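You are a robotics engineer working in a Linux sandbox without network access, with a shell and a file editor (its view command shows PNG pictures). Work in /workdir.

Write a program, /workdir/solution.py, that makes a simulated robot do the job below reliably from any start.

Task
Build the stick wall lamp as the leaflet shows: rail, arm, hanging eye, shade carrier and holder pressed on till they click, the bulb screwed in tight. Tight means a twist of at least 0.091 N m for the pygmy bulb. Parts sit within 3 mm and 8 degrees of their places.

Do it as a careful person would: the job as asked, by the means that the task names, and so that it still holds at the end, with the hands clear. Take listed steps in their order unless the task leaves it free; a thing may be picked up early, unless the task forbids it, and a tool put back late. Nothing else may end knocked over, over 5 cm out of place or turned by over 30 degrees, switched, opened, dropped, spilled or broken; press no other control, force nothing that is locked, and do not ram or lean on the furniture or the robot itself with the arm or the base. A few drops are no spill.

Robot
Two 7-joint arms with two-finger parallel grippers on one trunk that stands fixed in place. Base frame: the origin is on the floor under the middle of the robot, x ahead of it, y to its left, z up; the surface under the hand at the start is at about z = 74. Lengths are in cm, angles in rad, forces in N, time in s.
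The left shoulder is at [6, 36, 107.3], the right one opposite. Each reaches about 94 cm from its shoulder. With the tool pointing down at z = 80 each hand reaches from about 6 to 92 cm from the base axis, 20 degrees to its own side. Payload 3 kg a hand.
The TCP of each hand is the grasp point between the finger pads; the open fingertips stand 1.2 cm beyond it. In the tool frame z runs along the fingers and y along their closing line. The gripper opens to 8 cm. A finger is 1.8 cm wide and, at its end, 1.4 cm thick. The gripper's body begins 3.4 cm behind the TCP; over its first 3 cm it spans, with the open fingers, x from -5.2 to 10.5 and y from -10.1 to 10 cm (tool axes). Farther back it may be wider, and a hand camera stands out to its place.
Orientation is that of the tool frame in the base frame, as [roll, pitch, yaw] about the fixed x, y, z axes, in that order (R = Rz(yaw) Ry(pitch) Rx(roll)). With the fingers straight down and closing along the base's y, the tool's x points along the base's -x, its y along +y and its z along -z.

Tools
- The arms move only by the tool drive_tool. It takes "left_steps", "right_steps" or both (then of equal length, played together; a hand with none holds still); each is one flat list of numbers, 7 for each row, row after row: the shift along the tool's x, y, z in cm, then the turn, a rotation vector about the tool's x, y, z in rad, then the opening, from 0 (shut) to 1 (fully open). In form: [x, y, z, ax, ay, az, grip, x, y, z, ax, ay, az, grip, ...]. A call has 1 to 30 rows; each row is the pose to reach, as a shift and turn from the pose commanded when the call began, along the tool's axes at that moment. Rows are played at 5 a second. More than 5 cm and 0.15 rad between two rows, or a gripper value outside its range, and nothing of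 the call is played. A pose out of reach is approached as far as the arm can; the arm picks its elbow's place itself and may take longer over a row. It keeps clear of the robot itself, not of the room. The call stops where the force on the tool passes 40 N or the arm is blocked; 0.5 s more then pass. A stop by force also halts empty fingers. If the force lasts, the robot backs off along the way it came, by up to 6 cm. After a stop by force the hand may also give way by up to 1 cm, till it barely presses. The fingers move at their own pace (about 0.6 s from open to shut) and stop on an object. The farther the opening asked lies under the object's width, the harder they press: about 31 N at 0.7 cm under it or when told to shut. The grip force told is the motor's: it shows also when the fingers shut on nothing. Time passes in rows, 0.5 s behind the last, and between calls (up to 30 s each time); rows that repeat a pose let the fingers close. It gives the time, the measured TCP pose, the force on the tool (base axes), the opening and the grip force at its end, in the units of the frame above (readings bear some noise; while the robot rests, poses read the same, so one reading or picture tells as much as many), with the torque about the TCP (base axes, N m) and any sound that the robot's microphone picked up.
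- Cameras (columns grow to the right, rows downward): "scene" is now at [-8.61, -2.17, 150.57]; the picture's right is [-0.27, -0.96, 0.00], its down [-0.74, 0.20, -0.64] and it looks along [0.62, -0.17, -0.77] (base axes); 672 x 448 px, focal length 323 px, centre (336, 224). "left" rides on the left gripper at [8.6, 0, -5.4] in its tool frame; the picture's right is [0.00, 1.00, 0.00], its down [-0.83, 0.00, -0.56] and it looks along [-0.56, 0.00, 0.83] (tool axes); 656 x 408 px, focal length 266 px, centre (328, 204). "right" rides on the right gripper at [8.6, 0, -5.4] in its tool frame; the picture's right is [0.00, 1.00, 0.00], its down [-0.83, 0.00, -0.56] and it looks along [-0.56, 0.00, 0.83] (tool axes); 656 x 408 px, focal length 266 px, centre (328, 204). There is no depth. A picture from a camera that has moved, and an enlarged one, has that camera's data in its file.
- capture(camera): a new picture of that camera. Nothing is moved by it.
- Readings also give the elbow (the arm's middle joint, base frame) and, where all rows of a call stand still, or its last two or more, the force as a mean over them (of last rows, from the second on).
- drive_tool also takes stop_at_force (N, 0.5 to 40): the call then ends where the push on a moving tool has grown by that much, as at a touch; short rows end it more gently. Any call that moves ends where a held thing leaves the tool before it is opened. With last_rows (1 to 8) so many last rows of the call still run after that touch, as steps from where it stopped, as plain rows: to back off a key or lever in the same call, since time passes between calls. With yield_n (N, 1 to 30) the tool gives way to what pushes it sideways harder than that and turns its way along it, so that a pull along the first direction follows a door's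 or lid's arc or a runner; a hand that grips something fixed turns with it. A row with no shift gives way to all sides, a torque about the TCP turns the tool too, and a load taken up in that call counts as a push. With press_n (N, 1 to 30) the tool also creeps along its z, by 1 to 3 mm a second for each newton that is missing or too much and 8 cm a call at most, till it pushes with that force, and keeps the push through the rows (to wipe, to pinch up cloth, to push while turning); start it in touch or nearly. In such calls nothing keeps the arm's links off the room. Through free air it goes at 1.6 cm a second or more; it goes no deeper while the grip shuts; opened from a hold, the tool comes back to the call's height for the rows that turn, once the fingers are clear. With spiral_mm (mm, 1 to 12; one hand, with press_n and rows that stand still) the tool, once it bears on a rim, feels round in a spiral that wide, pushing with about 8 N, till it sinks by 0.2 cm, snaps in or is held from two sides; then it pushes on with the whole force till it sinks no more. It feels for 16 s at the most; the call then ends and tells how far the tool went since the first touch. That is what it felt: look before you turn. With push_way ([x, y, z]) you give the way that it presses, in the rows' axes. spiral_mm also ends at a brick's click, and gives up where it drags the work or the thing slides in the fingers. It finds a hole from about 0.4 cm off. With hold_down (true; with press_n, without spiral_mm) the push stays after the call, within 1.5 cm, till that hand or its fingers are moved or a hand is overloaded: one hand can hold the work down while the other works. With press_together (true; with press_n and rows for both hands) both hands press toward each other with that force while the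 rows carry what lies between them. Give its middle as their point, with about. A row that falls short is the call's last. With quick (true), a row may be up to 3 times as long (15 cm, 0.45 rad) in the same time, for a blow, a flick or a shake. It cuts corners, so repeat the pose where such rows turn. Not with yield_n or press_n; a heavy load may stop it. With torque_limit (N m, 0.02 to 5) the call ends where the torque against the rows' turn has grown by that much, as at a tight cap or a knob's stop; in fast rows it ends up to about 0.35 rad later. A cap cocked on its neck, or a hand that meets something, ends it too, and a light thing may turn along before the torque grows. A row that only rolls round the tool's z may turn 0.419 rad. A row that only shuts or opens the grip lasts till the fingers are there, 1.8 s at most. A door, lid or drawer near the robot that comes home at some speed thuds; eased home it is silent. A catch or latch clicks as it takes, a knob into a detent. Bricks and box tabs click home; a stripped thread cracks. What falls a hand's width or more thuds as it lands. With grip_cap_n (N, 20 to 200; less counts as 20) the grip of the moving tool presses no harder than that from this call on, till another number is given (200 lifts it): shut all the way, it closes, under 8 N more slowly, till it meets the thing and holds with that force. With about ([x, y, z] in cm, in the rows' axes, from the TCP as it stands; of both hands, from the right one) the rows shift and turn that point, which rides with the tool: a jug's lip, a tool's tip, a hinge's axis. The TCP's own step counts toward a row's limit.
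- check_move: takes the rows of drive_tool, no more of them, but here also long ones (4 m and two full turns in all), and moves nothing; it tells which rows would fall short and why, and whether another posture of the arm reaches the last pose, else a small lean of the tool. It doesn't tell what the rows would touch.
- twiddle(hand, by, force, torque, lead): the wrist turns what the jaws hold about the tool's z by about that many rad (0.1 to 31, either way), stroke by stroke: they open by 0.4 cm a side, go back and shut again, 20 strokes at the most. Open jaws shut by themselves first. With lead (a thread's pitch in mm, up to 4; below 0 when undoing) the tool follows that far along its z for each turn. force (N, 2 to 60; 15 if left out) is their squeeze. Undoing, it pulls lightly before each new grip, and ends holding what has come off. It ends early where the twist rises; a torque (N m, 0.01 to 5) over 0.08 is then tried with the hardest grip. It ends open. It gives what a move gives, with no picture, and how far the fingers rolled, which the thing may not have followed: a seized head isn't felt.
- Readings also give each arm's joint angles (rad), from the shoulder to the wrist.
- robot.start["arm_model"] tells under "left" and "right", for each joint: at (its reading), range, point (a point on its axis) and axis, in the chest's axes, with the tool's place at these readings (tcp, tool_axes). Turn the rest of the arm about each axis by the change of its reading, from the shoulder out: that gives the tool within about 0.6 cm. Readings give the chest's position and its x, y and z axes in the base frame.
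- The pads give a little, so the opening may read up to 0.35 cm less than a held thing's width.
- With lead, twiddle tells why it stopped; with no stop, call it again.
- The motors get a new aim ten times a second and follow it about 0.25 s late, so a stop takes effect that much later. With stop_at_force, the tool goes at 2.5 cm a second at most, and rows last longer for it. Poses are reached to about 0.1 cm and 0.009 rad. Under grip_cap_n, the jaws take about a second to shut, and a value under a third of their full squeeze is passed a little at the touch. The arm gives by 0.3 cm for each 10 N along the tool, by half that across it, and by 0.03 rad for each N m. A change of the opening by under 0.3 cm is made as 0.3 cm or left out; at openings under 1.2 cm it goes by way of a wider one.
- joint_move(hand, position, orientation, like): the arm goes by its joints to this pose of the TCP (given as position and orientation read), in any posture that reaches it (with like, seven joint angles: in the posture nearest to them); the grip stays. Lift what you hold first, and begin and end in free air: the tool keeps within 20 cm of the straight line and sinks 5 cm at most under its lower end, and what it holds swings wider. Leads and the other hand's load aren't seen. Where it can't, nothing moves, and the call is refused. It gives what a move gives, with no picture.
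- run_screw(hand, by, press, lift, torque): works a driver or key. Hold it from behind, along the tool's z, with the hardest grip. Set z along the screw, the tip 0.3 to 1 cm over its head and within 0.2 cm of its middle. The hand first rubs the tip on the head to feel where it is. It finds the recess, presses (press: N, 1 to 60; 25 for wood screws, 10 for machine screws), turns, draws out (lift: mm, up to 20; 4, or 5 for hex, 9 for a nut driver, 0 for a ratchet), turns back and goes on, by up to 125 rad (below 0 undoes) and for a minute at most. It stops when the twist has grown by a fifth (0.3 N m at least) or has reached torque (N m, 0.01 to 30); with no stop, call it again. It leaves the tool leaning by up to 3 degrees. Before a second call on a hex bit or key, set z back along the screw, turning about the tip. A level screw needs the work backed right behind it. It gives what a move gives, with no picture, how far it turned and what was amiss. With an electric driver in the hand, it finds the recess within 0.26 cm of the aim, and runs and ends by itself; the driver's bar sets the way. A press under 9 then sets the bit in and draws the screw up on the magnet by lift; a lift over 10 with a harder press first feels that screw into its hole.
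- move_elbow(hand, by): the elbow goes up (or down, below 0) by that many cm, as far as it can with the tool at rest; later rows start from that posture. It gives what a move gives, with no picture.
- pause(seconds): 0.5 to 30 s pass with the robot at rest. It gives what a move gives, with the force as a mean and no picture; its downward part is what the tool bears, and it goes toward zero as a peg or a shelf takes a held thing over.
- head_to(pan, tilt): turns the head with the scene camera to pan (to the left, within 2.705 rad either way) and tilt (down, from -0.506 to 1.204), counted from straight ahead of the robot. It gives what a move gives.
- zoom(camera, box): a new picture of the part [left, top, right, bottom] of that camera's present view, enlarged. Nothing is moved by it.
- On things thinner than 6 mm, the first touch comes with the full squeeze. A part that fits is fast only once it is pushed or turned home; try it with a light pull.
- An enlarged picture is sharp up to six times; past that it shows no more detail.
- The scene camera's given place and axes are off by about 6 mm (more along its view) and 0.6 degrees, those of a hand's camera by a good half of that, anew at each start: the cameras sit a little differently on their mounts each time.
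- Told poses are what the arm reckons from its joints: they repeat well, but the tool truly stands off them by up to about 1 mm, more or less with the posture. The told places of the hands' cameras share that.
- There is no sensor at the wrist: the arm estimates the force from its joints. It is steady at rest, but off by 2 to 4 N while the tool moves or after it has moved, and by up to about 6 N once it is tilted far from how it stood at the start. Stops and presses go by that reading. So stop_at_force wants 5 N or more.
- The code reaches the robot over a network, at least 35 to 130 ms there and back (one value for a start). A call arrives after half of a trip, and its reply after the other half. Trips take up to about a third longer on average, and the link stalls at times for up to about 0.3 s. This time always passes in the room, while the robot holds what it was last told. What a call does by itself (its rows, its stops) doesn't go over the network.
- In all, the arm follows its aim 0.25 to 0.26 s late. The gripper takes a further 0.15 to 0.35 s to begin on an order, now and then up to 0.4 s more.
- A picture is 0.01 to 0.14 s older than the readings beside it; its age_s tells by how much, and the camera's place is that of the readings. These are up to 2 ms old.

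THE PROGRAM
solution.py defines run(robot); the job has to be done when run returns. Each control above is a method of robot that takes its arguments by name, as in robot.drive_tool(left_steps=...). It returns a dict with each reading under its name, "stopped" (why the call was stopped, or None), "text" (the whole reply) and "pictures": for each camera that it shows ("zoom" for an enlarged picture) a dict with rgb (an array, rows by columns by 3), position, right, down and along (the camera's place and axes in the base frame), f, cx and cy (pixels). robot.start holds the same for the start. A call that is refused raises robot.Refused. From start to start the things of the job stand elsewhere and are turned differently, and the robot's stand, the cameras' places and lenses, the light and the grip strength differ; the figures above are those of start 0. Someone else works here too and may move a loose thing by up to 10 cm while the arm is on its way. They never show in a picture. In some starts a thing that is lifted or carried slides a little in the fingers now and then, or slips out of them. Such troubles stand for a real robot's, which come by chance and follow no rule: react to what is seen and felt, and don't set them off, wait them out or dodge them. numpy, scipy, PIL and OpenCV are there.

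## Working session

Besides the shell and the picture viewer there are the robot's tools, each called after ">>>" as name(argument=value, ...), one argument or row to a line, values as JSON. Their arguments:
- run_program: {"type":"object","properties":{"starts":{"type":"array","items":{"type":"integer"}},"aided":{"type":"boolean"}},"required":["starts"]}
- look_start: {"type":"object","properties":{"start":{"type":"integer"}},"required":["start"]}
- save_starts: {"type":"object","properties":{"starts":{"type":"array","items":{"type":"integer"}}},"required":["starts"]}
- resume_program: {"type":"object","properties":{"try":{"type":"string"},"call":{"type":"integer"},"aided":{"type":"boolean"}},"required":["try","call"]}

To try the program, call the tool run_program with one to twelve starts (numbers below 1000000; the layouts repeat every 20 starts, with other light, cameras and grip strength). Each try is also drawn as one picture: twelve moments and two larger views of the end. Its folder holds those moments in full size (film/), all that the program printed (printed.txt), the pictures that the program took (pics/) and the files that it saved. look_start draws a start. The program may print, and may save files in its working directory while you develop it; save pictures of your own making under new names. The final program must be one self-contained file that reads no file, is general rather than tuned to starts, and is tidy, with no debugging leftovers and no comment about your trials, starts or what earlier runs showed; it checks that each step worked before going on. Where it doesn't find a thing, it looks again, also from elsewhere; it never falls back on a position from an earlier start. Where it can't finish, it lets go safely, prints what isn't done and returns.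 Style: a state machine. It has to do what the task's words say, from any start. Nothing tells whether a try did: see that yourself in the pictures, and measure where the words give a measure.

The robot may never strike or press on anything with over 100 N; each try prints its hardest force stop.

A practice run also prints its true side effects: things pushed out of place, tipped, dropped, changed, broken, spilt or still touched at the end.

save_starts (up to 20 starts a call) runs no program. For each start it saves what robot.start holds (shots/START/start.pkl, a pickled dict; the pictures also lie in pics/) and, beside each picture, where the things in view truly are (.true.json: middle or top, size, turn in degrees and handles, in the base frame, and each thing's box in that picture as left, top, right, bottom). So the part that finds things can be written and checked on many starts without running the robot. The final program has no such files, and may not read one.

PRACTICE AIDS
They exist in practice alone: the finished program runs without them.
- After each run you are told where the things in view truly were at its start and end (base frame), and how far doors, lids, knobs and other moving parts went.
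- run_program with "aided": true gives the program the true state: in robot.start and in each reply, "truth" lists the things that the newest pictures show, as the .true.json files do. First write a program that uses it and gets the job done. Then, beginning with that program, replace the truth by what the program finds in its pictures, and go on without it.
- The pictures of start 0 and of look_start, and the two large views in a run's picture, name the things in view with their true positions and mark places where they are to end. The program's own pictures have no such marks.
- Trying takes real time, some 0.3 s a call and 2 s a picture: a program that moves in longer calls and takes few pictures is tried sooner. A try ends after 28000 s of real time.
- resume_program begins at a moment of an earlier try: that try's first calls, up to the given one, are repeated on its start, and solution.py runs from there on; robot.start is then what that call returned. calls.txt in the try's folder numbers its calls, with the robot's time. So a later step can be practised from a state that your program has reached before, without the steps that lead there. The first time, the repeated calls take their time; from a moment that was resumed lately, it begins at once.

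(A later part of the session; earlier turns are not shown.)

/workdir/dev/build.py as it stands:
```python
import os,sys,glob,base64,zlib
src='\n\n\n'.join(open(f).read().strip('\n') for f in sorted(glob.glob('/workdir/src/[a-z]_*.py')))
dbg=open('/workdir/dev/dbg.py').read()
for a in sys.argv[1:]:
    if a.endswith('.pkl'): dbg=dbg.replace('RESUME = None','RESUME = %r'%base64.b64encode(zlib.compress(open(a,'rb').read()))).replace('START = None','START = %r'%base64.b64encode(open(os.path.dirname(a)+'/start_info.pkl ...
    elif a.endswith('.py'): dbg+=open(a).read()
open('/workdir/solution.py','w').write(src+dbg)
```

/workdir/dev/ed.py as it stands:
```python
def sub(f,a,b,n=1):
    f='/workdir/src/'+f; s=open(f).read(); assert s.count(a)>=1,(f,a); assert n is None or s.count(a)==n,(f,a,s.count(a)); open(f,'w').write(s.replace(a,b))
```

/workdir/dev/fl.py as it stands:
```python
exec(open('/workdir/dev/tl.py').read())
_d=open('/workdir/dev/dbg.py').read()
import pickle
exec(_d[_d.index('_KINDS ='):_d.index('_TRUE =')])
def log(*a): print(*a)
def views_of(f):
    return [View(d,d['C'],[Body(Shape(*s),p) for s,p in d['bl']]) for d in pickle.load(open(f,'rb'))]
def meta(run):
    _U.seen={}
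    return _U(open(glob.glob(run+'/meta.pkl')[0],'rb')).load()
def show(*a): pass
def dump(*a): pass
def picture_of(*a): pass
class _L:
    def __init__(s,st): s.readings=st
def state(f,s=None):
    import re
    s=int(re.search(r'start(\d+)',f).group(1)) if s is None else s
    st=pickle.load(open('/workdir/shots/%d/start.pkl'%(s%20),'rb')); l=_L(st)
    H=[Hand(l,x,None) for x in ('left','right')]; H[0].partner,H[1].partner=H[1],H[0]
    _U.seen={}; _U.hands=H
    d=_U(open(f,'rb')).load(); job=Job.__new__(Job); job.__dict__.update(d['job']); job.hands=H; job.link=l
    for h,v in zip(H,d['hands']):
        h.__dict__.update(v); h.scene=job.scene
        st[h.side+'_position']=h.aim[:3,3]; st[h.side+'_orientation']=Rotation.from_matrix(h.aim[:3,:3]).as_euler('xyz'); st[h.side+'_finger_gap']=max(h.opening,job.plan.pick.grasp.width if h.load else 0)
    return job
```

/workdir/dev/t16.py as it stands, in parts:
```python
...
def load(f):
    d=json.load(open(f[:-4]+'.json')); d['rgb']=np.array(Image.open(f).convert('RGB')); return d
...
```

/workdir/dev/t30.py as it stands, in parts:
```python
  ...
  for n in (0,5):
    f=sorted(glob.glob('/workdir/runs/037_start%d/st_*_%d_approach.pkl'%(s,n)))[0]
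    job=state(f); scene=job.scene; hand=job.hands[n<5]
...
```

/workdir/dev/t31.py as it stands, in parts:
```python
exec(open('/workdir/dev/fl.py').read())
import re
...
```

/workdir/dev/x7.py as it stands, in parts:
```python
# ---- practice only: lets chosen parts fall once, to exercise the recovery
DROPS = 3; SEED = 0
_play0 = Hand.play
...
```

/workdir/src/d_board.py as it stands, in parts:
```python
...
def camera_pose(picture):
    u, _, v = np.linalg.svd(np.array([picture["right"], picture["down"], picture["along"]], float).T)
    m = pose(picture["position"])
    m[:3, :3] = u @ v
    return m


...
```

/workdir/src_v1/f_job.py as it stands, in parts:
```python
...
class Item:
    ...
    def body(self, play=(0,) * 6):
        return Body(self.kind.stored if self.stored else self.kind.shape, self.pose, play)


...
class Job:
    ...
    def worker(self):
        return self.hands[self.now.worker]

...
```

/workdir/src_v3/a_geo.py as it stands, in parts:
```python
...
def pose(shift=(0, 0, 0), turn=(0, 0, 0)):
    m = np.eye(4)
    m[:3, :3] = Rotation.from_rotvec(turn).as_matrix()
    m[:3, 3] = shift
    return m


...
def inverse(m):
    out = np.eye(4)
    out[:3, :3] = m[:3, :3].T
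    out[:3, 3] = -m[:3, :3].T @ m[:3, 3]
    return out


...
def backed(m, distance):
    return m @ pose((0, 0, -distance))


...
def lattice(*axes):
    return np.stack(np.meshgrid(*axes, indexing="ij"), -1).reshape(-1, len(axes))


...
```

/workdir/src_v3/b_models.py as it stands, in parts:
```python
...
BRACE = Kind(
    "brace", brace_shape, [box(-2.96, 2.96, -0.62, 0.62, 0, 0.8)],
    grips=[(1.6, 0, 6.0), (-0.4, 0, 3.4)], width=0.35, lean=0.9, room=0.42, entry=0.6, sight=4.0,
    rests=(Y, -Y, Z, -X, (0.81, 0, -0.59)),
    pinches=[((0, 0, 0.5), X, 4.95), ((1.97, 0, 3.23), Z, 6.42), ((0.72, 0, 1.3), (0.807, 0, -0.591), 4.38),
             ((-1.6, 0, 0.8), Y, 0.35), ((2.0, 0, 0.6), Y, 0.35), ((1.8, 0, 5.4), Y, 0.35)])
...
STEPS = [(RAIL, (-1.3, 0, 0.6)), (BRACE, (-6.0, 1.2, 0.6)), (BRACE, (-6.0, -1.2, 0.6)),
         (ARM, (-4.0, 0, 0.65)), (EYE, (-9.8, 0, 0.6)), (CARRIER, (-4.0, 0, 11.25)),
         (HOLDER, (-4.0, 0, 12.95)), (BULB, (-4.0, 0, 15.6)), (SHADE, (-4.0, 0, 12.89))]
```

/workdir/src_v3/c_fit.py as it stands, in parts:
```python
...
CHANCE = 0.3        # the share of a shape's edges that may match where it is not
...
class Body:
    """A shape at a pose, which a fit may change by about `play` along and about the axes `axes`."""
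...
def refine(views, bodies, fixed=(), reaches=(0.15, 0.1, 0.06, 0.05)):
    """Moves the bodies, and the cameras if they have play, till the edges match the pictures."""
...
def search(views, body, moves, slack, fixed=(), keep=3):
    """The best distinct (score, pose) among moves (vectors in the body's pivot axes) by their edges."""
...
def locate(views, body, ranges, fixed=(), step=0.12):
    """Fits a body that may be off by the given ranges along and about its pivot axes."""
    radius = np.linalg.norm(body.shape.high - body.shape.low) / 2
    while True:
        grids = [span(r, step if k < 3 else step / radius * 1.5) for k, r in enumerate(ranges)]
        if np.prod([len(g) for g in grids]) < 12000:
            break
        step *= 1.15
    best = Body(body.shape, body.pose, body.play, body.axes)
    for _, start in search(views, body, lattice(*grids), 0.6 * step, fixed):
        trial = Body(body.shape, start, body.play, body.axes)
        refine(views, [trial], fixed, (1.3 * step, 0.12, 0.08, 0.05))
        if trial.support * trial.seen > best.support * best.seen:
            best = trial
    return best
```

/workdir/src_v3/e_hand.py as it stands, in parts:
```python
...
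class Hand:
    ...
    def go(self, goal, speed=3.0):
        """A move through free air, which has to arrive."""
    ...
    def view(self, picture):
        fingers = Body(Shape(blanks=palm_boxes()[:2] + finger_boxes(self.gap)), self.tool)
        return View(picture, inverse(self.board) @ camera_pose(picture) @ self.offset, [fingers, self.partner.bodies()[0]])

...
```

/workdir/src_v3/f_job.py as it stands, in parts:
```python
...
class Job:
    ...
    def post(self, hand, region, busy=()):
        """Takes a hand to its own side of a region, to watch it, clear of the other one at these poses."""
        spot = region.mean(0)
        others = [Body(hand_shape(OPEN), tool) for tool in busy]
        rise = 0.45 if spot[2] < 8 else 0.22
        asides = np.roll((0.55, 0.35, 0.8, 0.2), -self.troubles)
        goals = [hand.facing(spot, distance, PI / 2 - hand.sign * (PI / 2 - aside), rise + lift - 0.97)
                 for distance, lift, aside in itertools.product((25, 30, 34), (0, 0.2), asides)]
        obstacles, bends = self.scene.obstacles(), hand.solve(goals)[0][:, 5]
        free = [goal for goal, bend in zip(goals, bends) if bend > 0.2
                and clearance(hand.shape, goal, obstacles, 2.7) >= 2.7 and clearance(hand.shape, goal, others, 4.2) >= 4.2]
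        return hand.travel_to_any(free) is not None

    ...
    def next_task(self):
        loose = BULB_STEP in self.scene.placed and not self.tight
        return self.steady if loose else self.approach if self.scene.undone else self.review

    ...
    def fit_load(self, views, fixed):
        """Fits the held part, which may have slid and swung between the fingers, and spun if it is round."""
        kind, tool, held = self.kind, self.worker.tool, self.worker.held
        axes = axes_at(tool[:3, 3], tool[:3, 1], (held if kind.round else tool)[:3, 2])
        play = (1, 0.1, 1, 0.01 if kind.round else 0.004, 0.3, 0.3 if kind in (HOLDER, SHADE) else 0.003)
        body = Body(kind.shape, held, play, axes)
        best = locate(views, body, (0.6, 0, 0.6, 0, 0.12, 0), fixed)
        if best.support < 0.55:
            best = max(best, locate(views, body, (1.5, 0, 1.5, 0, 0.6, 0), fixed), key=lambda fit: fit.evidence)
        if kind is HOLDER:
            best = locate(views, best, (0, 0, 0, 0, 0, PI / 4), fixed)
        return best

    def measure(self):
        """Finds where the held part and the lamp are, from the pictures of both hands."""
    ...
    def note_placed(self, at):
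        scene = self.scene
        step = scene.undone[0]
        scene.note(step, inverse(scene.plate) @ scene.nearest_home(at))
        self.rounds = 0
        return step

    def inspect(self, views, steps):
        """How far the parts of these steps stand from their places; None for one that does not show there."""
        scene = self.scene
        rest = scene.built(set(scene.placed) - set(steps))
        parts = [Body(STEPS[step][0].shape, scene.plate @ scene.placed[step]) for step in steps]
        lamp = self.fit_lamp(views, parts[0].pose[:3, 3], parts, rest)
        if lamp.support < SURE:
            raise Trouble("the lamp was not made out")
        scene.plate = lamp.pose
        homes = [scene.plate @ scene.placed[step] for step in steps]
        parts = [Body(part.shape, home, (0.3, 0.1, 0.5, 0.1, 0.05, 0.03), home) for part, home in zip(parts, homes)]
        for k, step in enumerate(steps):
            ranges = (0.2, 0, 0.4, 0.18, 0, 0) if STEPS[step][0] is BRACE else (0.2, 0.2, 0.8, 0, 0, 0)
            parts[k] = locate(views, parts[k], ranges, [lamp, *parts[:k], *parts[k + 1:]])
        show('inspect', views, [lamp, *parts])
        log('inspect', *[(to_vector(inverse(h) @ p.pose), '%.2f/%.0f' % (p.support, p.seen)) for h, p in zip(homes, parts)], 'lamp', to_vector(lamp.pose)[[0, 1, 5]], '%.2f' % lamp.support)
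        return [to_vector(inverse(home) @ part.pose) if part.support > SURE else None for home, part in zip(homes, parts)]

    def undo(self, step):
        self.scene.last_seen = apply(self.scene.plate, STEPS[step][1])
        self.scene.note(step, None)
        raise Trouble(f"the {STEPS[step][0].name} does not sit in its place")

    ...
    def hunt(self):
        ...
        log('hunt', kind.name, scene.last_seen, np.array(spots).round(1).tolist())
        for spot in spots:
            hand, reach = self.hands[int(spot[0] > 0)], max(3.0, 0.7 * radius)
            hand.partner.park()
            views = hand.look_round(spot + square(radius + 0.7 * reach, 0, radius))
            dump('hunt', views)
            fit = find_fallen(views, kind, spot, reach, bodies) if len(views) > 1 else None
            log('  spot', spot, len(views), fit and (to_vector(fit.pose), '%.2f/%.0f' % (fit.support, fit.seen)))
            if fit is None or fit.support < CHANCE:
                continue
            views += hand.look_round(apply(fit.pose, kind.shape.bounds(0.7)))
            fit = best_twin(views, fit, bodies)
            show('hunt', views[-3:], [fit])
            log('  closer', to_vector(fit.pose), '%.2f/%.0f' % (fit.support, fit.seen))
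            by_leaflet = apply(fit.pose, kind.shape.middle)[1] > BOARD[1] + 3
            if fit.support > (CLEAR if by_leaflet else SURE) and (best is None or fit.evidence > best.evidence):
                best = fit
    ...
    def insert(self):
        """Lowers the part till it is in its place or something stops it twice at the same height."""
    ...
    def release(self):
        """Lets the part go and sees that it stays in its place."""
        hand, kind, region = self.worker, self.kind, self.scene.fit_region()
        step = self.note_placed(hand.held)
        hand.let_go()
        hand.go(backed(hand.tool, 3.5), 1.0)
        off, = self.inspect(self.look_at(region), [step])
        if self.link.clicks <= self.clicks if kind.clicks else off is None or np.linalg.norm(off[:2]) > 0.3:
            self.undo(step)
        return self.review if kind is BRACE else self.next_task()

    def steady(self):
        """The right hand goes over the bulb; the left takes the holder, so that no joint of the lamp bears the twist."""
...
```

```bash
cd /workdir && grep -v "check row\|^calib\|^  *[a-z ]* 0\.[0-9]*/" runs/040_start2/printed.txt | sed -n 20,75p | cut -c1-190; grep -h -B3 -A1 "^Setback.*fell short" runs/040_start[02]/printed.txt | cut -c1-220
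```

```text
  standing 0.81 0.42/1043 [29.526  5.496 -0.028]
===== rail 51.7
plan left c0.9 lean 0.15 sw 0.97 w 0.95 at [0.  0.  1.6] -> left c0.5 lean 0.15 sw 0.97 w 0.95 at [0.  0.  1.6] 
sight [ 0.008 -0.004 -0.006  0.     0.    -0.001] 0.87/38
at [0.056 0.022 0.03  0.002 0.001 0.001] False 0.24999999999999967
gap 0.91 for 0.95
measure: slid [-0.036  0.105 -0.067 -0.    -0.     0.   ] sup 0.75/35 lamp [ 0.048  1.95   0.031  0.    -0.001 -0.001] sup 0.71/111
off [-0.108  0.146  1.918  0.001 -0.    -0.001]
in [ 0.009  0.031  0.138  0.001  0.001 -0.001] [0.9, -2.0, 2.8] 0
press False [ 0.038  0.066  0.118  0.003 -0.    -0.   ] [-0.5, -0.5, 12.3] 0
press False [ 0.058  0.077  0.118  0.003 -0.    -0.   ] [-2.0, 0.7, 15.7] 0
press False [ 0.081  0.072  0.099  0.006 -0.002 -0.   ] [-0.8, -0.2, 18.3] 0
press False [ 0.094  0.079  0.079  0.01  -0.004  0.001] [-1.2, -1.6, 22.9] 0
   heard snap 73 drive_tool
press False [ 0.068  0.067 -0.021  0.01  -0.006 -0.   ] [-3.6, 2.0, 26.1] 1
inspect (array([-0.006,  0.01 ,  0.013,  0.011, -0.   ,  0.   ]), '0.81/58') lamp [ 0.081  1.973 -0.001] 0.70
===== brace 110.8
plan left c0.5 lean 0.15 sw 0.97 w 0.35 at [1.6 0.  6. ] -> left c0.5 lean 0.15 sw 0.97 w 0.35 at [1.6 0.  6. ] 
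sight [0.056 0.008 0.004 0.    0.    0.002] 0.84/29
at [ 0.053  0.101  0.062  0.005 -0.002 -0.002] False 4.675991624601039
gap 0.34 for 0.35
measure: slid [-0.243 -0.064 -0.11  -0.002 -0.002  0.001] sup 0.66/43 lamp [ 0.065  2.013  0.03  -0.    -0.001 -0.   ] sup 0.70/202
off [ 0.26  -0.079  1.675  0.005 -0.002 -0.004]
in [ 0.015 -0.003  0.719 -0.002  0.001  0.003] [-0.4, -1.5, 2.5] 1
in [ 0.045  0.009  0.709 -0.002  0.001  0.003] [0.0, -1.2, 2.2] 1
measure: slid [ 0.001 -0.033 -0.039 -0.001  0.001  0.001] sup 0.65/44 lamp [ 0.061  2.016  0.035  0.001 -0.001  0.001] sup 0.69/187
off [ 0.04  -0.007  0.742 -0.002  0.001  0.001]
in [ 0.012 -0.038  0.722 -0.002  0.001  0.001] [0.6, -0.5, 2.0] 1
in [ 0.031 -0.027  0.712 -0.002  0.001  0.001] [0.1, -0.8, 1.5] 1
measure: slid [0.045 0.009 0.083 0.001 0.008 0.   ] sup 0.69/41 lamp [ 0.077  2.002  0.015  0.001 -0.002 -0.001] sup 0.70/185
off [-0.091 -0.019  0.671 -0.003  0.01   0.003]
in [ 0.044  0.01   0.656  0.001 -0.001 -0.006] [0.7, -0.9, 0.2] 1
in [ 0.054  0.009  0.636  0.001 -0.001 -0.005] [1.0, -0.1, 0.1] 1
measure: slid [-0.09  -0.017 -0.07  -0.     0.002  0.001] sup 0.70/43 lamp [ 0.114  2.07   0.035  0.001 -0.001 -0.004] sup 0.70/184
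off [ 0.102 -0.092  0.671  0.     0.    -0.003]
in [-0.014  0.001  0.731  0.     0.    -0.003] [1.0, -0.5, -0.4] 1
in [-0.005  0.022  0.721  0.     0.    -0.003] [0.0, -0.4, 0.9] 1
measure: slid [ 0.046  0.016  0.013  0.001  0.    -0.   ] sup 0.68/44 lamp [ 0.057  2.075  0.031  0.001 -0.002 -0.005] sup 0.70/184
off [-0.04  -0.089  0.731 -0.     0.001 -0.002]
in [-0.002 -0.047  0.68  -0.     0.001  0.006] [1.2, -0.3, 1.4] 1
in [ 0.007 -0.036  0.68  -0.     0.001  0.006] [1.4, -0.6, 1.3] 1
measure: slid [-0.044 -0.036 -0.048 -0.002  0.007  0.002] sup 0.70/44 lamp [ 0.078  2.094  0.043  0.001 -0.001 -0.005] sup 0.70/184
off [-0.053 -0.126  0.727  0.001  0.008  0.005]
in [-0.046 -0.002  0.757 -0.003 -0.    -0.003] [-0.1, -0.3, 1.8] 1
in [-0.043  0.009  0.759 -0.003  0.001 -0.003] [0.7, -0.4, 0.3] 1
measure: slid [0.035 0.027 0.074 0.001 0.004 0.   ] sup 0.67/44 lamp [ 0.066  2.084  0.009  0.    -0.002 -0.007] sup 0.71/189
off [-0.09   0.032  0.73  -0.003  0.003 -0.002]
in [ 0.01  -0.     0.728  0.004  0.002 -0.002] [0.6, -0.7, 2.1] 1
in [ 0.026  0.018  0.704  0.002 -0.001 -0.001] [0.1, -1.0, 1.3] 1
Setback: the brace does not go in
   CHANGE call 144 triangle brace [63.6, -8.8, 105.2] -94.0 0 was [63.7, -8.9, 83.3] -93.0 0
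   CHANGE call 145 triangle brace [48.8, 33.7, 104.9] -35.0 7 was [63.6, -8.8, 105.2] -94.0 0
search: lamp [ 0.036  2.143 -0.011 -0.     0.005 -0.004] 0.58
measure: slid [-0.265  0.014 -0.15  -0.001  0.011  0.   ] sup 0.65/40 lamp [ 0.095  2.115  0.031 -0.    -0.002 -0.005] sup 0.68/194
off [ 0.27  -0.054  1.735 -0.002  0.014 -0.001]
in [ 0.119 -0.037  0.81  -0.002 -0.    -0.003] [-0.5, -1.3, 0.7] 1
   check  row 3, 4, 5 (row 3: the arm would meet the other arm; short by 1.6 cm and 0.0 rad; another posture of the arm reaches the last pose)
   short [ 6.495 -1.301 14.676 -2.972  0.298  0.791] [-1.089, -0.482, 1.332, 2.559, 1.316, 0.953, -2.019]
   check  row 1 (row 1: the arm would meet the other arm; short by 4.3 cm and 0.0 rad; another posture of the arm reaches the last pose)
Setback: the right hand fell short by 4.3 cm and 0.01 rad
calib left 4 [ 50.793 -13.405  75.86    0.001   0.001  -1.613] [ 0.466  0.069  0.247 -0.003 -0.003  0.001] 1.1647141510792098
--
   check row 3, 4, 5 (row 3: the arm would meet the other arm; short by 1.8 cm and 0.052 rad; another posture of the arm reaches the last pose)
   short [-20.341  -3.499  18.885  -0.457   2.587   0.122] [-1.749, -0.264, 2.215, 2.19, 1.044, 0.653, -1.571]
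   check row 1 (row 1: the arm would meet the other arm; short by 3.0 cm and 0.0 rad; another posture of the arm reaches the last pose)
Setback: the left hand fell short by 3.0 cm and 0.00 rad
   CHANGE call 751 forked arm [62.3, -11.1, 104.7] 86.0 180 was [62.3, -11.1, 93.5] 86.0 180
--
search: lamp [-0.001  2.212  0.008  0.    -0.002 -0.009] 0.64
   short [-4.024  2.244 17.861 -3.141  0.014  0.002] [-2.257, -0.297, 2.635, 1.887, 0.169, 1.0, -1.197]
   check  row 1 (row 1: the arm would meet the other arm; short by 7.1 cm and 0.0 rad; another posture of the arm reaches the last pose)
Setback: the right hand fell short by 7.1 cm and 0.00 rad
calib left 4 [ 59.93  -14.889  75.929   0.002   0.001  -1.628] [-0.038  0.405  0.158  0.006  0.001  0.   ] 1.0580776568391446
search: lamp [-0.003  2.208  0.01   0.001 -0.002 -0.009] 0.65
   short [-4.028  2.237 17.862 -3.141  0.014  0.001] [-2.019, -0.339, 2.37, 1.881, 0.272, 1.025, -1.26]
   check  row 1 (row 1: the arm would meet the other arm; short by 7.7 cm and 0.0 rad; another posture of the arm reaches the last pose)
Setback: the right hand fell short by 7.7 cm and 0.01 rad
calib left 4 [ 59.919 -14.897  75.919   0.002   0.001  -1.629] [-0.029  0.416  0.167  0.007  0.     0.001] 1.0930235208299053
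```

```bash
cd /workdir && ls runs/040_start2/o0* | xargs -n1 basename | tr '\n' ' '; python3 -c "
import cv2,numpy as np
a=cv2.imread('runs/040_start2/o05_brace.jpg'); b=cv2.imread('runs/040_start2/o06_brace.jpg')
cv2.imwrite('/tmp/a.jpg',np.vstack([a,b]))"
```

```text
o01_rail.jpg o02_rail.jpg o03_inspect.jpg o04_brace.jpg o05_brace.jpg o06_brace.jpg o07_brace.jpg o08_brace.jpg o09_brace.jpg 
```

View /tmp/a.jpg

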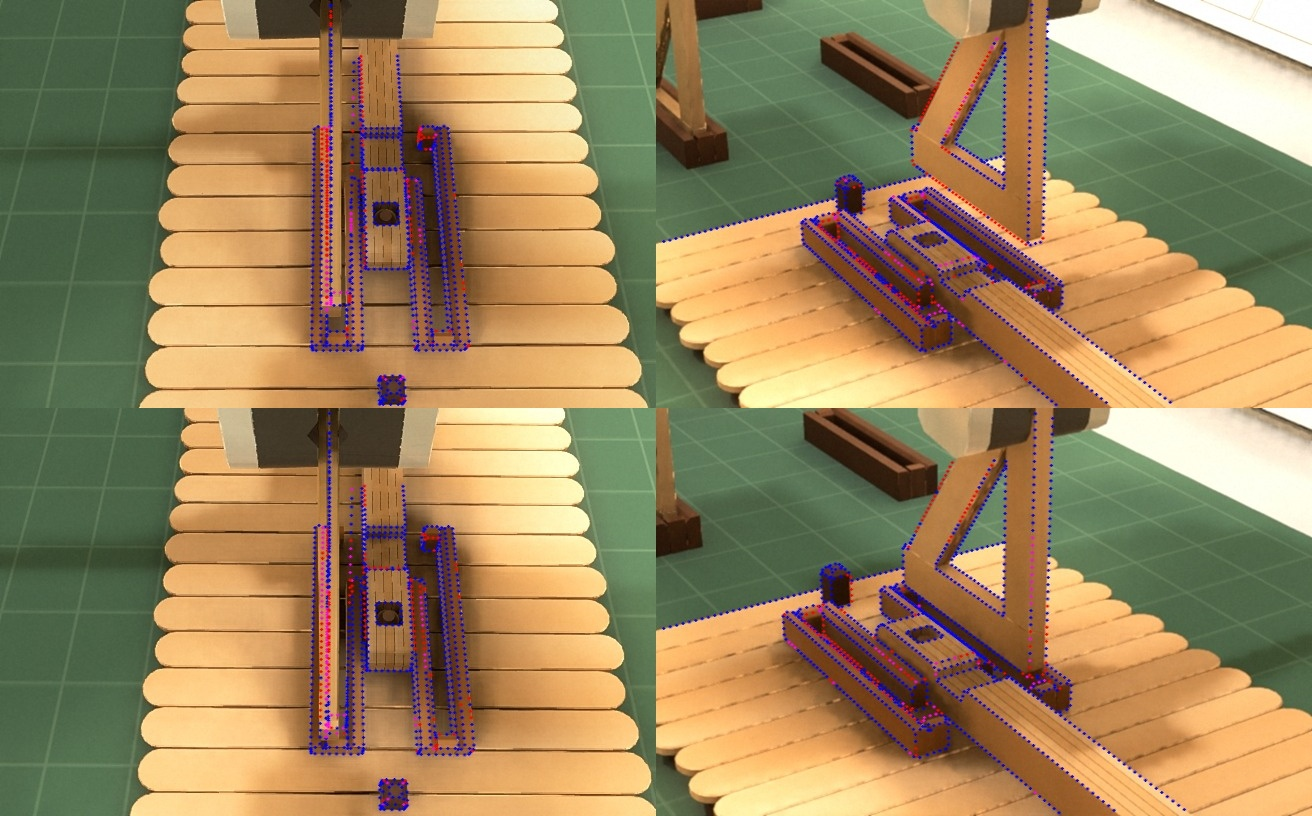

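```bash
cd /workdir && ls runs/040_start2/pics | sed -n 20,30p; cat runs/040_start2/pics/$(ls runs/040_start2/pics | grep zoom.json | head -1) | head -c 700; echo; sed -n 98,106p runs/040_start2/calls.txt | cut -c1-200; ls runs/040_start2/st_*_1_align.pkl | head -3; ls dev | tr '\n' ' '
```

```text
044_right.png
049_right.json
049_right.png
053_right.json
053_right.png
066_zoom.json
066_zoom.png
078_zoom.json
078_zoom.png
079_zoom.json
079_zoom.png
{"position": [53.29, 15.88, 86.33], "right": [0.9983, -0.0587, -0.0004], "down": [-0.043, -0.7354, 0.6762], "along": [-0.0399, -0.675, -0.7367], "f": 445.1, "cx": 322.1, "cy": 237.4, "age_s": 0.091}
98 130.9 s pause
99 131.0 s zoom
100 131.1 s zoom
101 133.3 s drive_tool
102 134.6 s drive_tool
103 135.8 s drive_tool
104 137.0 s pause
105 137.0 s zoom
106 137.1 s zoom
runs/040_start2/st_097_1_align.pkl
runs/040_start2/st_103_1_align.pkl
runs/040_start2/st_109_1_align.pkl
S.pkl S2.pkl brief.sh build.py dbg.py e1.py e2.py e3.py ed.py fallen.pkl final.py fl.py geo.py last.sh lay.py lib.py meas.py mont.py ov.py t1.py t10.py t11.py t12.py t13.py t14.py t15.py t16.py t17.py t18.py t19.py t2.py t20.py t21.py t22.py t23.py t24.py t25.py t26.py t27.py t28.py t29.py t3.py t30.py t31.py t4.py t5.py t6.py t7.py t8.py t9.py tl.py var.sh x1.py x2.py x3.py x4.py x5.py x6.py x7.py 
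```

```bash
cd /workdir && cat >> dev/fl.py <<'EOF'

def replay(f):
    """A job whose link serves the pictures that the run took after this state."""
    import re,json,os
    from PIL import Image
    job=state(f); run=os.path.dirname(f); n=int(re.search(r'st_(\d+)_',f).group(1))
    calls=[l.split() for l in open(run+'/calls.txt') if l[0].isdigit()]
    shots=[int(c[0]) for c in calls if c[-1] in('zoom','capture')]
    files=sorted(glob.glob(run+'/pics/*.png'),key=lambda p:int(os.path.basename(p).split('_')[0]))
    files=[p for p in files if not os.path.basename(p).startswith('000')]
    if len(files)!=len(shots): raise KeyError((len(files),len(shots)))
    todo=[p for c,p in zip(shots,files) if c>n]
    def pic(p): return dict(json.load(open(p[:-3]+'json')),rgb=np.array(Image.open(p).convert('RGB')))
    def look_at(points):
        P=[pic(todo.pop(0)) for _ in range(2)]; H=(job.worker,job.worker.partner)
        for h,p in zip(H,P):
            t=camera_pose(p)@inverse(h.mount); st=job.link.readings
            st[h.side+'_position']=t[:3,3]; st[h.side+'_orientation']=Rotation.from_matrix(t[:3,:3]).as_euler('xyz')
        return tuple(h.view(p) for h,p in zip(H,P))
    job.look_at=look_at
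    return job
EOF
cat > dev/t32.py <<'EOF'
exec(open('/workdir/dev/fl.py').read())
for pat in sys.argv[1:]:
  for f in sorted(glob.glob('/workdir/runs/'+pat)):
    try: job=replay(f)
    except KeyError as e: print(f,e); continue
    print(f[14:],end=' '); t=time.time()
    try: job.measure()
    except Trouble as e: print(e)
EOF
python3 dev/t32.py '040_start2/st_09*_1_align.pkl' '040_start2/st_10*_1_align.pkl'; ls runs/040_start2/pics/*.png | wc -l; grep -c "zoom\|capture" runs/040_start2/calls.txt; head -3 runs/040_start2/calls.txt; ls runs/040_start2/pics | tail -3
```

```text
040_start2/st_097_1_align.pkl measure: slid [-0.013 -0.073  0.023 -0.001 -0.005  0.001] sup 0.77/40 lamp [ 0.058  2.019  0.057 -0.    -0.001 -0.   ] sup 0.73/197
040_start2/st_103_1_align.pkl measure: slid [ 0.223 -0.014  0.167 -0.     0.001  0.001] sup 0.77/40 lamp [ 0.064  2.014  0.032  0.001 -0.001  0.   ] sup 0.73/177
040_start2/st_109_1_align.pkl measure: slid [ 0.206  0.008  0.217  0.002  0.005 -0.   ] sup 0.76/40 lamp [ 0.074  2.01   0.025  0.001 -0.002 -0.   ] sup 0.73/179
247
244
1 0.1 s capture
2 0.2 s check_move
3 1.1 s drive_tool
987_zoom.png
995_zoom.json
995_zoom.png
```

```bash
cd /workdir && cat > dev/t33.py <<'EOF'
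exec(open('/workdir/dev/fl.py').read())
import io,contextlib
loc0=locate
def run(f,dy,yr,keep):
    job=replay(f); job.worker.load.pose=pose((0.1,dy,-0.1))@job.worker.load.pose; p0=job.worker.load.pose.copy()
    def loc(views,body,ranges,*a,**k):
        if tuple(ranges)==(0.6,0,0.6,0,0.12,0): ranges=(0.6,yr,0.6,0,0.12,0)
        return loc0(views,body,ranges,*a,**k)
    globals()['locate']=loc; search.__defaults__=((),keep)
    o=io.StringIO()
    with contextlib.redirect_stdout(o):
        try: job.measure()
        except Trouble: pass
    return o.getvalue().split('sup ')[1].split()[0]
for pat in sys.argv[1:]:
  for f in sorted(glob.glob('/workdir/runs/'+pat)):
    print(f[14:])
    for yr,keep in ((0,3),(0.2,3),(0.2,6)):
        t=time.time(); print('  ',yr,keep,[run(f,dy,yr,keep) for dy in (-0.15,-0.08,0,0.08,0.15)],'%.1f'%((time.time()-t)/5))
EOF
python3 dev/t33.py '040_start2/st_097_1_align.pkl' '040_start2/st_103_1_align.pkl' '040_start4/st_2*_[12]_align.pkl' '040_start1/st_*_[04]_align.pkl'
```

```text
040_start2/st_097_1_align.pkl
   0 3 ['0.77/39', '0.77/39', '0.77/40', '0.76/56', '0.76/56'] 1.1
   0.2 3 ['0.77/39', '0.77/39', '0.77/40', '0.77/39', '0.77/39'] 1.2
   0.2 6 ['0.77/39', '0.77/39', '0.76/56', '0.76/56', '0.77/39'] 1.7
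040_start2/st_103_1_align.pkl
   0 3 ['0.64/41', '0.76/40', '0.77/40', '0.77/40', '0.68/55'] 1.0
   0.2 3 ['0.77/40', '0.77/40', '0.77/40', '0.77/40', '0.77/40'] 1.2
   0.2 6 ['0.77/40', '0.77/40', '0.77/40', '0.77/40', '0.77/40'] 1.6
040_start4/st_204_1_align.pkl
   0 3 ['0.68/41', '0.68/41', '0.77/38', '0.77/38', '0.77/38'] 1.0
   0.2 3 ['0.77/38', '0.77/38', '0.77/38', '0.77/38', '0.77/38'] 1.3
   0.2 6 ['0.77/38', '0.77/38', '0.77/38', '0.71/55', '0.71/55'] 1.7
040_start4/st_264_2_align.pkl
   0 3 ['0.56/41', '0.56/42', '0.71/38', '0.71/38', '0.71/38'] 1.0
   0.2 3 ['0.71/38', '0.71/38', '0.71/38', '0.71/38', '0.71/38'] 1.2
   0.2 6 ['0.71/38', '0.71/38', '0.71/38', '0.63/56', '0.71/38'] 1.7
040_start1/st_062_0_align.pkl
   0 3 ['0.75/36', '0.75/36', '0.75/36', '0.75/36', '0.47/35'] 1.0
   0.2 3 ['0.75/36', '0.75/36', '0.75/36', '0.75/36', '0.75/36'] 1.1
   0.2 6 ['0.75/36', '0.75/36', '0.75/36', '0.75/36', '0.75/36'] 1.4
040_start1/st_347_4_align.pkl
   0 3 ['0.78/18', '0.78/18', '0.78/18', '0.78/18', '0.57/17'] 1.2
   0.2 3 ['0.78/18', '0.78/18', '0.78/18', '0.78/18', '0.78/18'] 1.3
   0.2 6 ['0.78/18', '0.78/18', '0.78/18', '0.78/18', '0.78/18'] 1.7
```

```bash
cd /workdir && cat > /tmp/e5.py <<'EOF'
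import sys; sys.path.insert(0,'/workdir/dev')
from ed import sub
sub('f_job.py','(0.6, 0, 0.6, 0, 0.12, 0)','(0.6, 0.2, 0.6, 0, 0.12, 0)')
sub('c_fit.py','''    best = Body(body.shape, body.pose, body.play, body.axes)
    for _, start in search(views, body, lattice(*grids), 0.6 * step, fixed):
        trial = Body(body.shape, start, body.play, body.axes)
        refine(views, [trial], fixed, (1.3 * step, 0.12, 0.08, 0.05))
        if trial.support * trial.seen > best.support * best.seen:
            best = trial
    return best
''','''    starts = search(views, body, lattice(*grids), 0.6 * step, fixed) or [(0, body.pose)]
    trials = [Body(body.shape, start, body.play, body.axes) for _, start in starts]
    for trial in trials:
        refine(views, [trial], fixed, (1.3 * step, 0.12, 0.08, 0.05))
    enough = 0.6 * max(trial.seen for trial in trials)
    return max(trials, key=lambda trial: trial.support * min(trial.seen, enough))
''')
sub('f_job.py','''            if fit is None or fit.support < CHANCE:''','''            if fit is None or fit.support < CHANCE or fit.seen < 6 * radius:''')
EOF
python3 /tmp/e5.py; cat > dev/t34.py <<'EOF'
exec(open('/workdir/dev/fl.py').read())
import io,contextlib
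loc0=locate
def run(f,yr):
    job=replay(f)
    def loc(views,body,ranges,*a,**k):
        if ranges[3]==0.18: ranges=(0.2,yr,0.4,0.18,0,0)
        return loc0(views,body,ranges,*a,**k)
    globals()['locate']=loc
    o=io.StringIO()
    with contextlib.redirect_stdout(o):
        steps=[job.note_placed(job.worker.held)] if 'release' in f else [s for s in job.scene.placed if STEPS[s][0] is BRACE]
        if 'review' in f: job.worker=job.hands[0]
        r=job.inspect(job.look_at(None),steps)
    return ' '.join(str(x[:4].round(2)) if x is not None else 'None' for x in r)+' '+' '.join(re.findall(r"'(0\.\d+/\d+)'",o.getvalue()))
import re
for pat in sys.argv[1:]:
  for f in sorted(glob.glob('/workdir/runs/'+pat)):
    try: print(f[18:],' | '.join(run(f,yr) for yr in (0,0.12)))
    except Exception as e: print(f,repr(e))
EOF
python3 dev/t34.py '040_start[0-5]/st_*_[12]_release.pkl' '040_start[0-5]/st_*_[39]_review.pkl'
```

```text
start0/st_108_1_release.pkl [-0.05  0.03 -0.06 -0.  ] 0.77/49 | [-0.05  0.03 -0.06 -0.  ] 0.77/49
start0/st_142_2_release.pkl [-0.04  0.01 -0.04 -0.  ] 0.75/55 | [-0.04  0.01 -0.04 -0.  ] 0.75/55
start1/st_100_1_release.pkl [-0.04 -0.02 -0.02 -0.  ] 0.84/37 | [-0.04 -0.02 -0.02 -0.  ] 0.84/37
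start1/st_133_2_release.pkl [-0.08  0.03 -0.05  0.  ] 0.78/52 | [-0.08  0.03 -0.05  0.  ] 0.78/52
start2/st_415_1_release.pkl [-0.25  0.03 -0.15  0.01] 0.71/38 | [-0.25  0.03 -0.15  0.01] 0.71/38
start2/st_576_2_release.pkl [ 0.03  0.02 -0.03 -0.  ] 0.79/41 | [ 0.03  0.02 -0.03 -0.  ] 0.79/41
start3/st_100_1_release.pkl [-0.03  0.   -0.08 -0.01] 0.79/48 | [-0.03  0.   -0.08 -0.01] 0.79/48
start3/st_134_2_release.pkl [-0.01  0.02 -0.04 -0.  ] 0.73/53 | [-0.01  0.02 -0.04 -0.  ] 0.73/53
start4/st_209_1_release.pkl [-0.02 -0.02 -0.02 -0.  ] 0.74/38 | [-0.02 -0.02 -0.02 -0.  ] 0.74/38
start4/st_269_2_release.pkl [ 0.09 -0.01 -0.01 -0.  ] 0.74/37 | [ 0.09 -0.01 -0.01 -0.  ] 0.74/37
start5/st_099_1_release.pkl [ 0.01 -0.01 -0.01 -0.  ] 0.78/38 | [ 0.01 -0.01 -0.01 -0.  ] 0.78/38
start5/st_282_2_release.pkl [ 0.06  0.02  0.   -0.  ] 0.77/37 | [ 0.06  0.02  0.   -0.  ] 0.77/37
start0/st_147_3_review.pkl [-0.01  0.   -0.02  0.  ] [-0.01 -0.02 -0.03 -0.  ] 0.82/60 0.78/61 | [-0.01 -0.   -0.02 -0.  ] [-0.01 -0.02 -0.04 -0.  ] 0.82/60 0.78/61
start0/st_823_9_review.pkl [ 0.02  0.01 -0.02  0.  ] [-0.03 -0.02  0.    0.01] 0.81/30 0.76/35 | [-0.    0.   -0.01  0.  ] [-0.03 -0.02  0.    0.01] 0.81/31 0.76/35
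start1/st_138_3_review.pkl [-0.06 -0.02 -0.02 -0.  ] [-0.03  0.01 -0.03 -0.  ] 0.81/61 0.78/59 | [-0.06 -0.02 -0.02 -0.  ] [-0.03  0.01 -0.03 -0.  ] 0.81/61 0.78/59
start1/st_749_9_review.pkl [-0.01 -0.01 -0.02  0.  ] [ 0.01  0.03 -0.04  0.01] 0.79/31 0.75/35 | [-0.01 -0.01 -0.02  0.  ] [ 0.01  0.03 -0.04  0.01] 0.79/31 0.75/35
start2/st_1329_9_review.pkl [-0.03  0.01 -0.03  0.  ] [-0.08 -0.01  0.07  0.14] 0.81/32 0.78/37 | [-0.03  0.01 -0.03  0.  ] [-0.05  0.01  0.05  0.14] 0.81/32 0.78/37
start2/st_1352_9_review.pkl [-0.02  0.01 -0.02  0.  ] [ 0.    0.04 -0.02  0.  ] 0.81/31 0.73/36 | [-0.02  0.01 -0.02  0.  ] [ 0.    0.04 -0.02  0.  ] 0.81/31 0.73/36
start2/st_581_3_review.pkl [-0.06 -0.01 -0.03 -0.  ] [-0.01  0.04 -0.04 -0.  ] 0.82/61 0.78/59 | [-0.06 -0.01 -0.03 -0.  ] [-0.01  0.04 -0.03 -0.  ] 0.82/61 0.78/59
start3/st_139_3_review.pkl [ 0.04 -0.03 -0.02 -0.  ] [ 0.    0.   -0.03 -0.  ] 0.85/61 0.81/59 | [ 0.04 -0.02 -0.02 -0.  ] [ 0.    0.   -0.03 -0.  ] 0.85/61 0.81/59
start3/st_744_9_review.pkl [ 0.02 -0.03 -0.    0.  ] [-0.01 -0.01  0.    0.  ] 0.79/30 0.78/36 | [-0.   -0.04  0.01 -0.  ] [-0.05 -0.03  0.02  0.  ] 0.79/30 0.78/36
start4/st_274_3_review.pkl [-0.04 -0.03 -0.03 -0.  ] [ 0.04  0.01 -0.04 -0.  ] 0.76/62 0.79/61 | [-0.04 -0.03 -0.03 -0.  ] [ 0.04  0.01 -0.04 -0.  ] 0.76/62 0.79/61
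start5/st_287_3_review.pkl [-0.02  0.01 -0.03 -0.  ] [-0.    0.03 -0.03 -0.  ] 0.82/61 0.80/59 | [-0.03  0.01 -0.03 -0.  ] [-0.    0.03 -0.03 -0.  ] 0.82/61 0.80/59
start5/st_756_9_review.pkl [-0.01 -0.05  0.01 -0.14] [ 0.01  0.01 -0.01 -0.  ] 0.80/36 0.76/36 | [-0.01 -0.05  0.01 -0.14] [ 0.01  0.01 -0.01 -0.  ] 0.80/36 0.76/36
start5/st_774_9_review.pkl [ 0.03 -0.01 -0.04 -0.  ] [ 0.    0.01 -0.   -0.  ] 0.80/31 0.77/36 | [ 0.03 -0.01 -0.04 -0.  ] [ 0.    0.01 -0.   -0.  ] 0.80/31 0.77/36
```

```bash
cd /workdir && cat > /tmp/e6.py <<'EOF'
import sys; sys.path.insert(0,'/workdir/dev')
from ed import sub
sub('f_job.py','''for distance, lift, aside in itertools.product((25, 30, 34), (0, 0.2), asides)]''','''for distance, aside, lift in itertools.product((25, 30, 34), asides, (0, 0.25))]''')
sub('f_job.py','''        hand.go(backed(hand.tool, 3.5), 1.0)
        off, = self.inspect''','''        hand.go(backed(hand.tool, 3.5), 1.0)
        if kind is BRACE:
            return self.review
        off, = self.inspect''')
sub('f_job.py','''            self.undo(step)
        return self.review if kind is BRACE else self.next_task()

    def steady''','''            self.undo(step)
        return self.next_task()

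    def steady''')
sub('f_job.py','(0.2, 0, 0.4, 0.18, 0, 0)','(0.2, 0.12, 0.4, 0.18, 0, 0)')
EOF
python3 /tmp/e6.py; sed -i 's/^DROPS = 3; SEED = 0/DROPS = 3; SEED = 1/' dev/x7.py; python3 dev/build.py dev/x7.py
```

```text
(no output)
```

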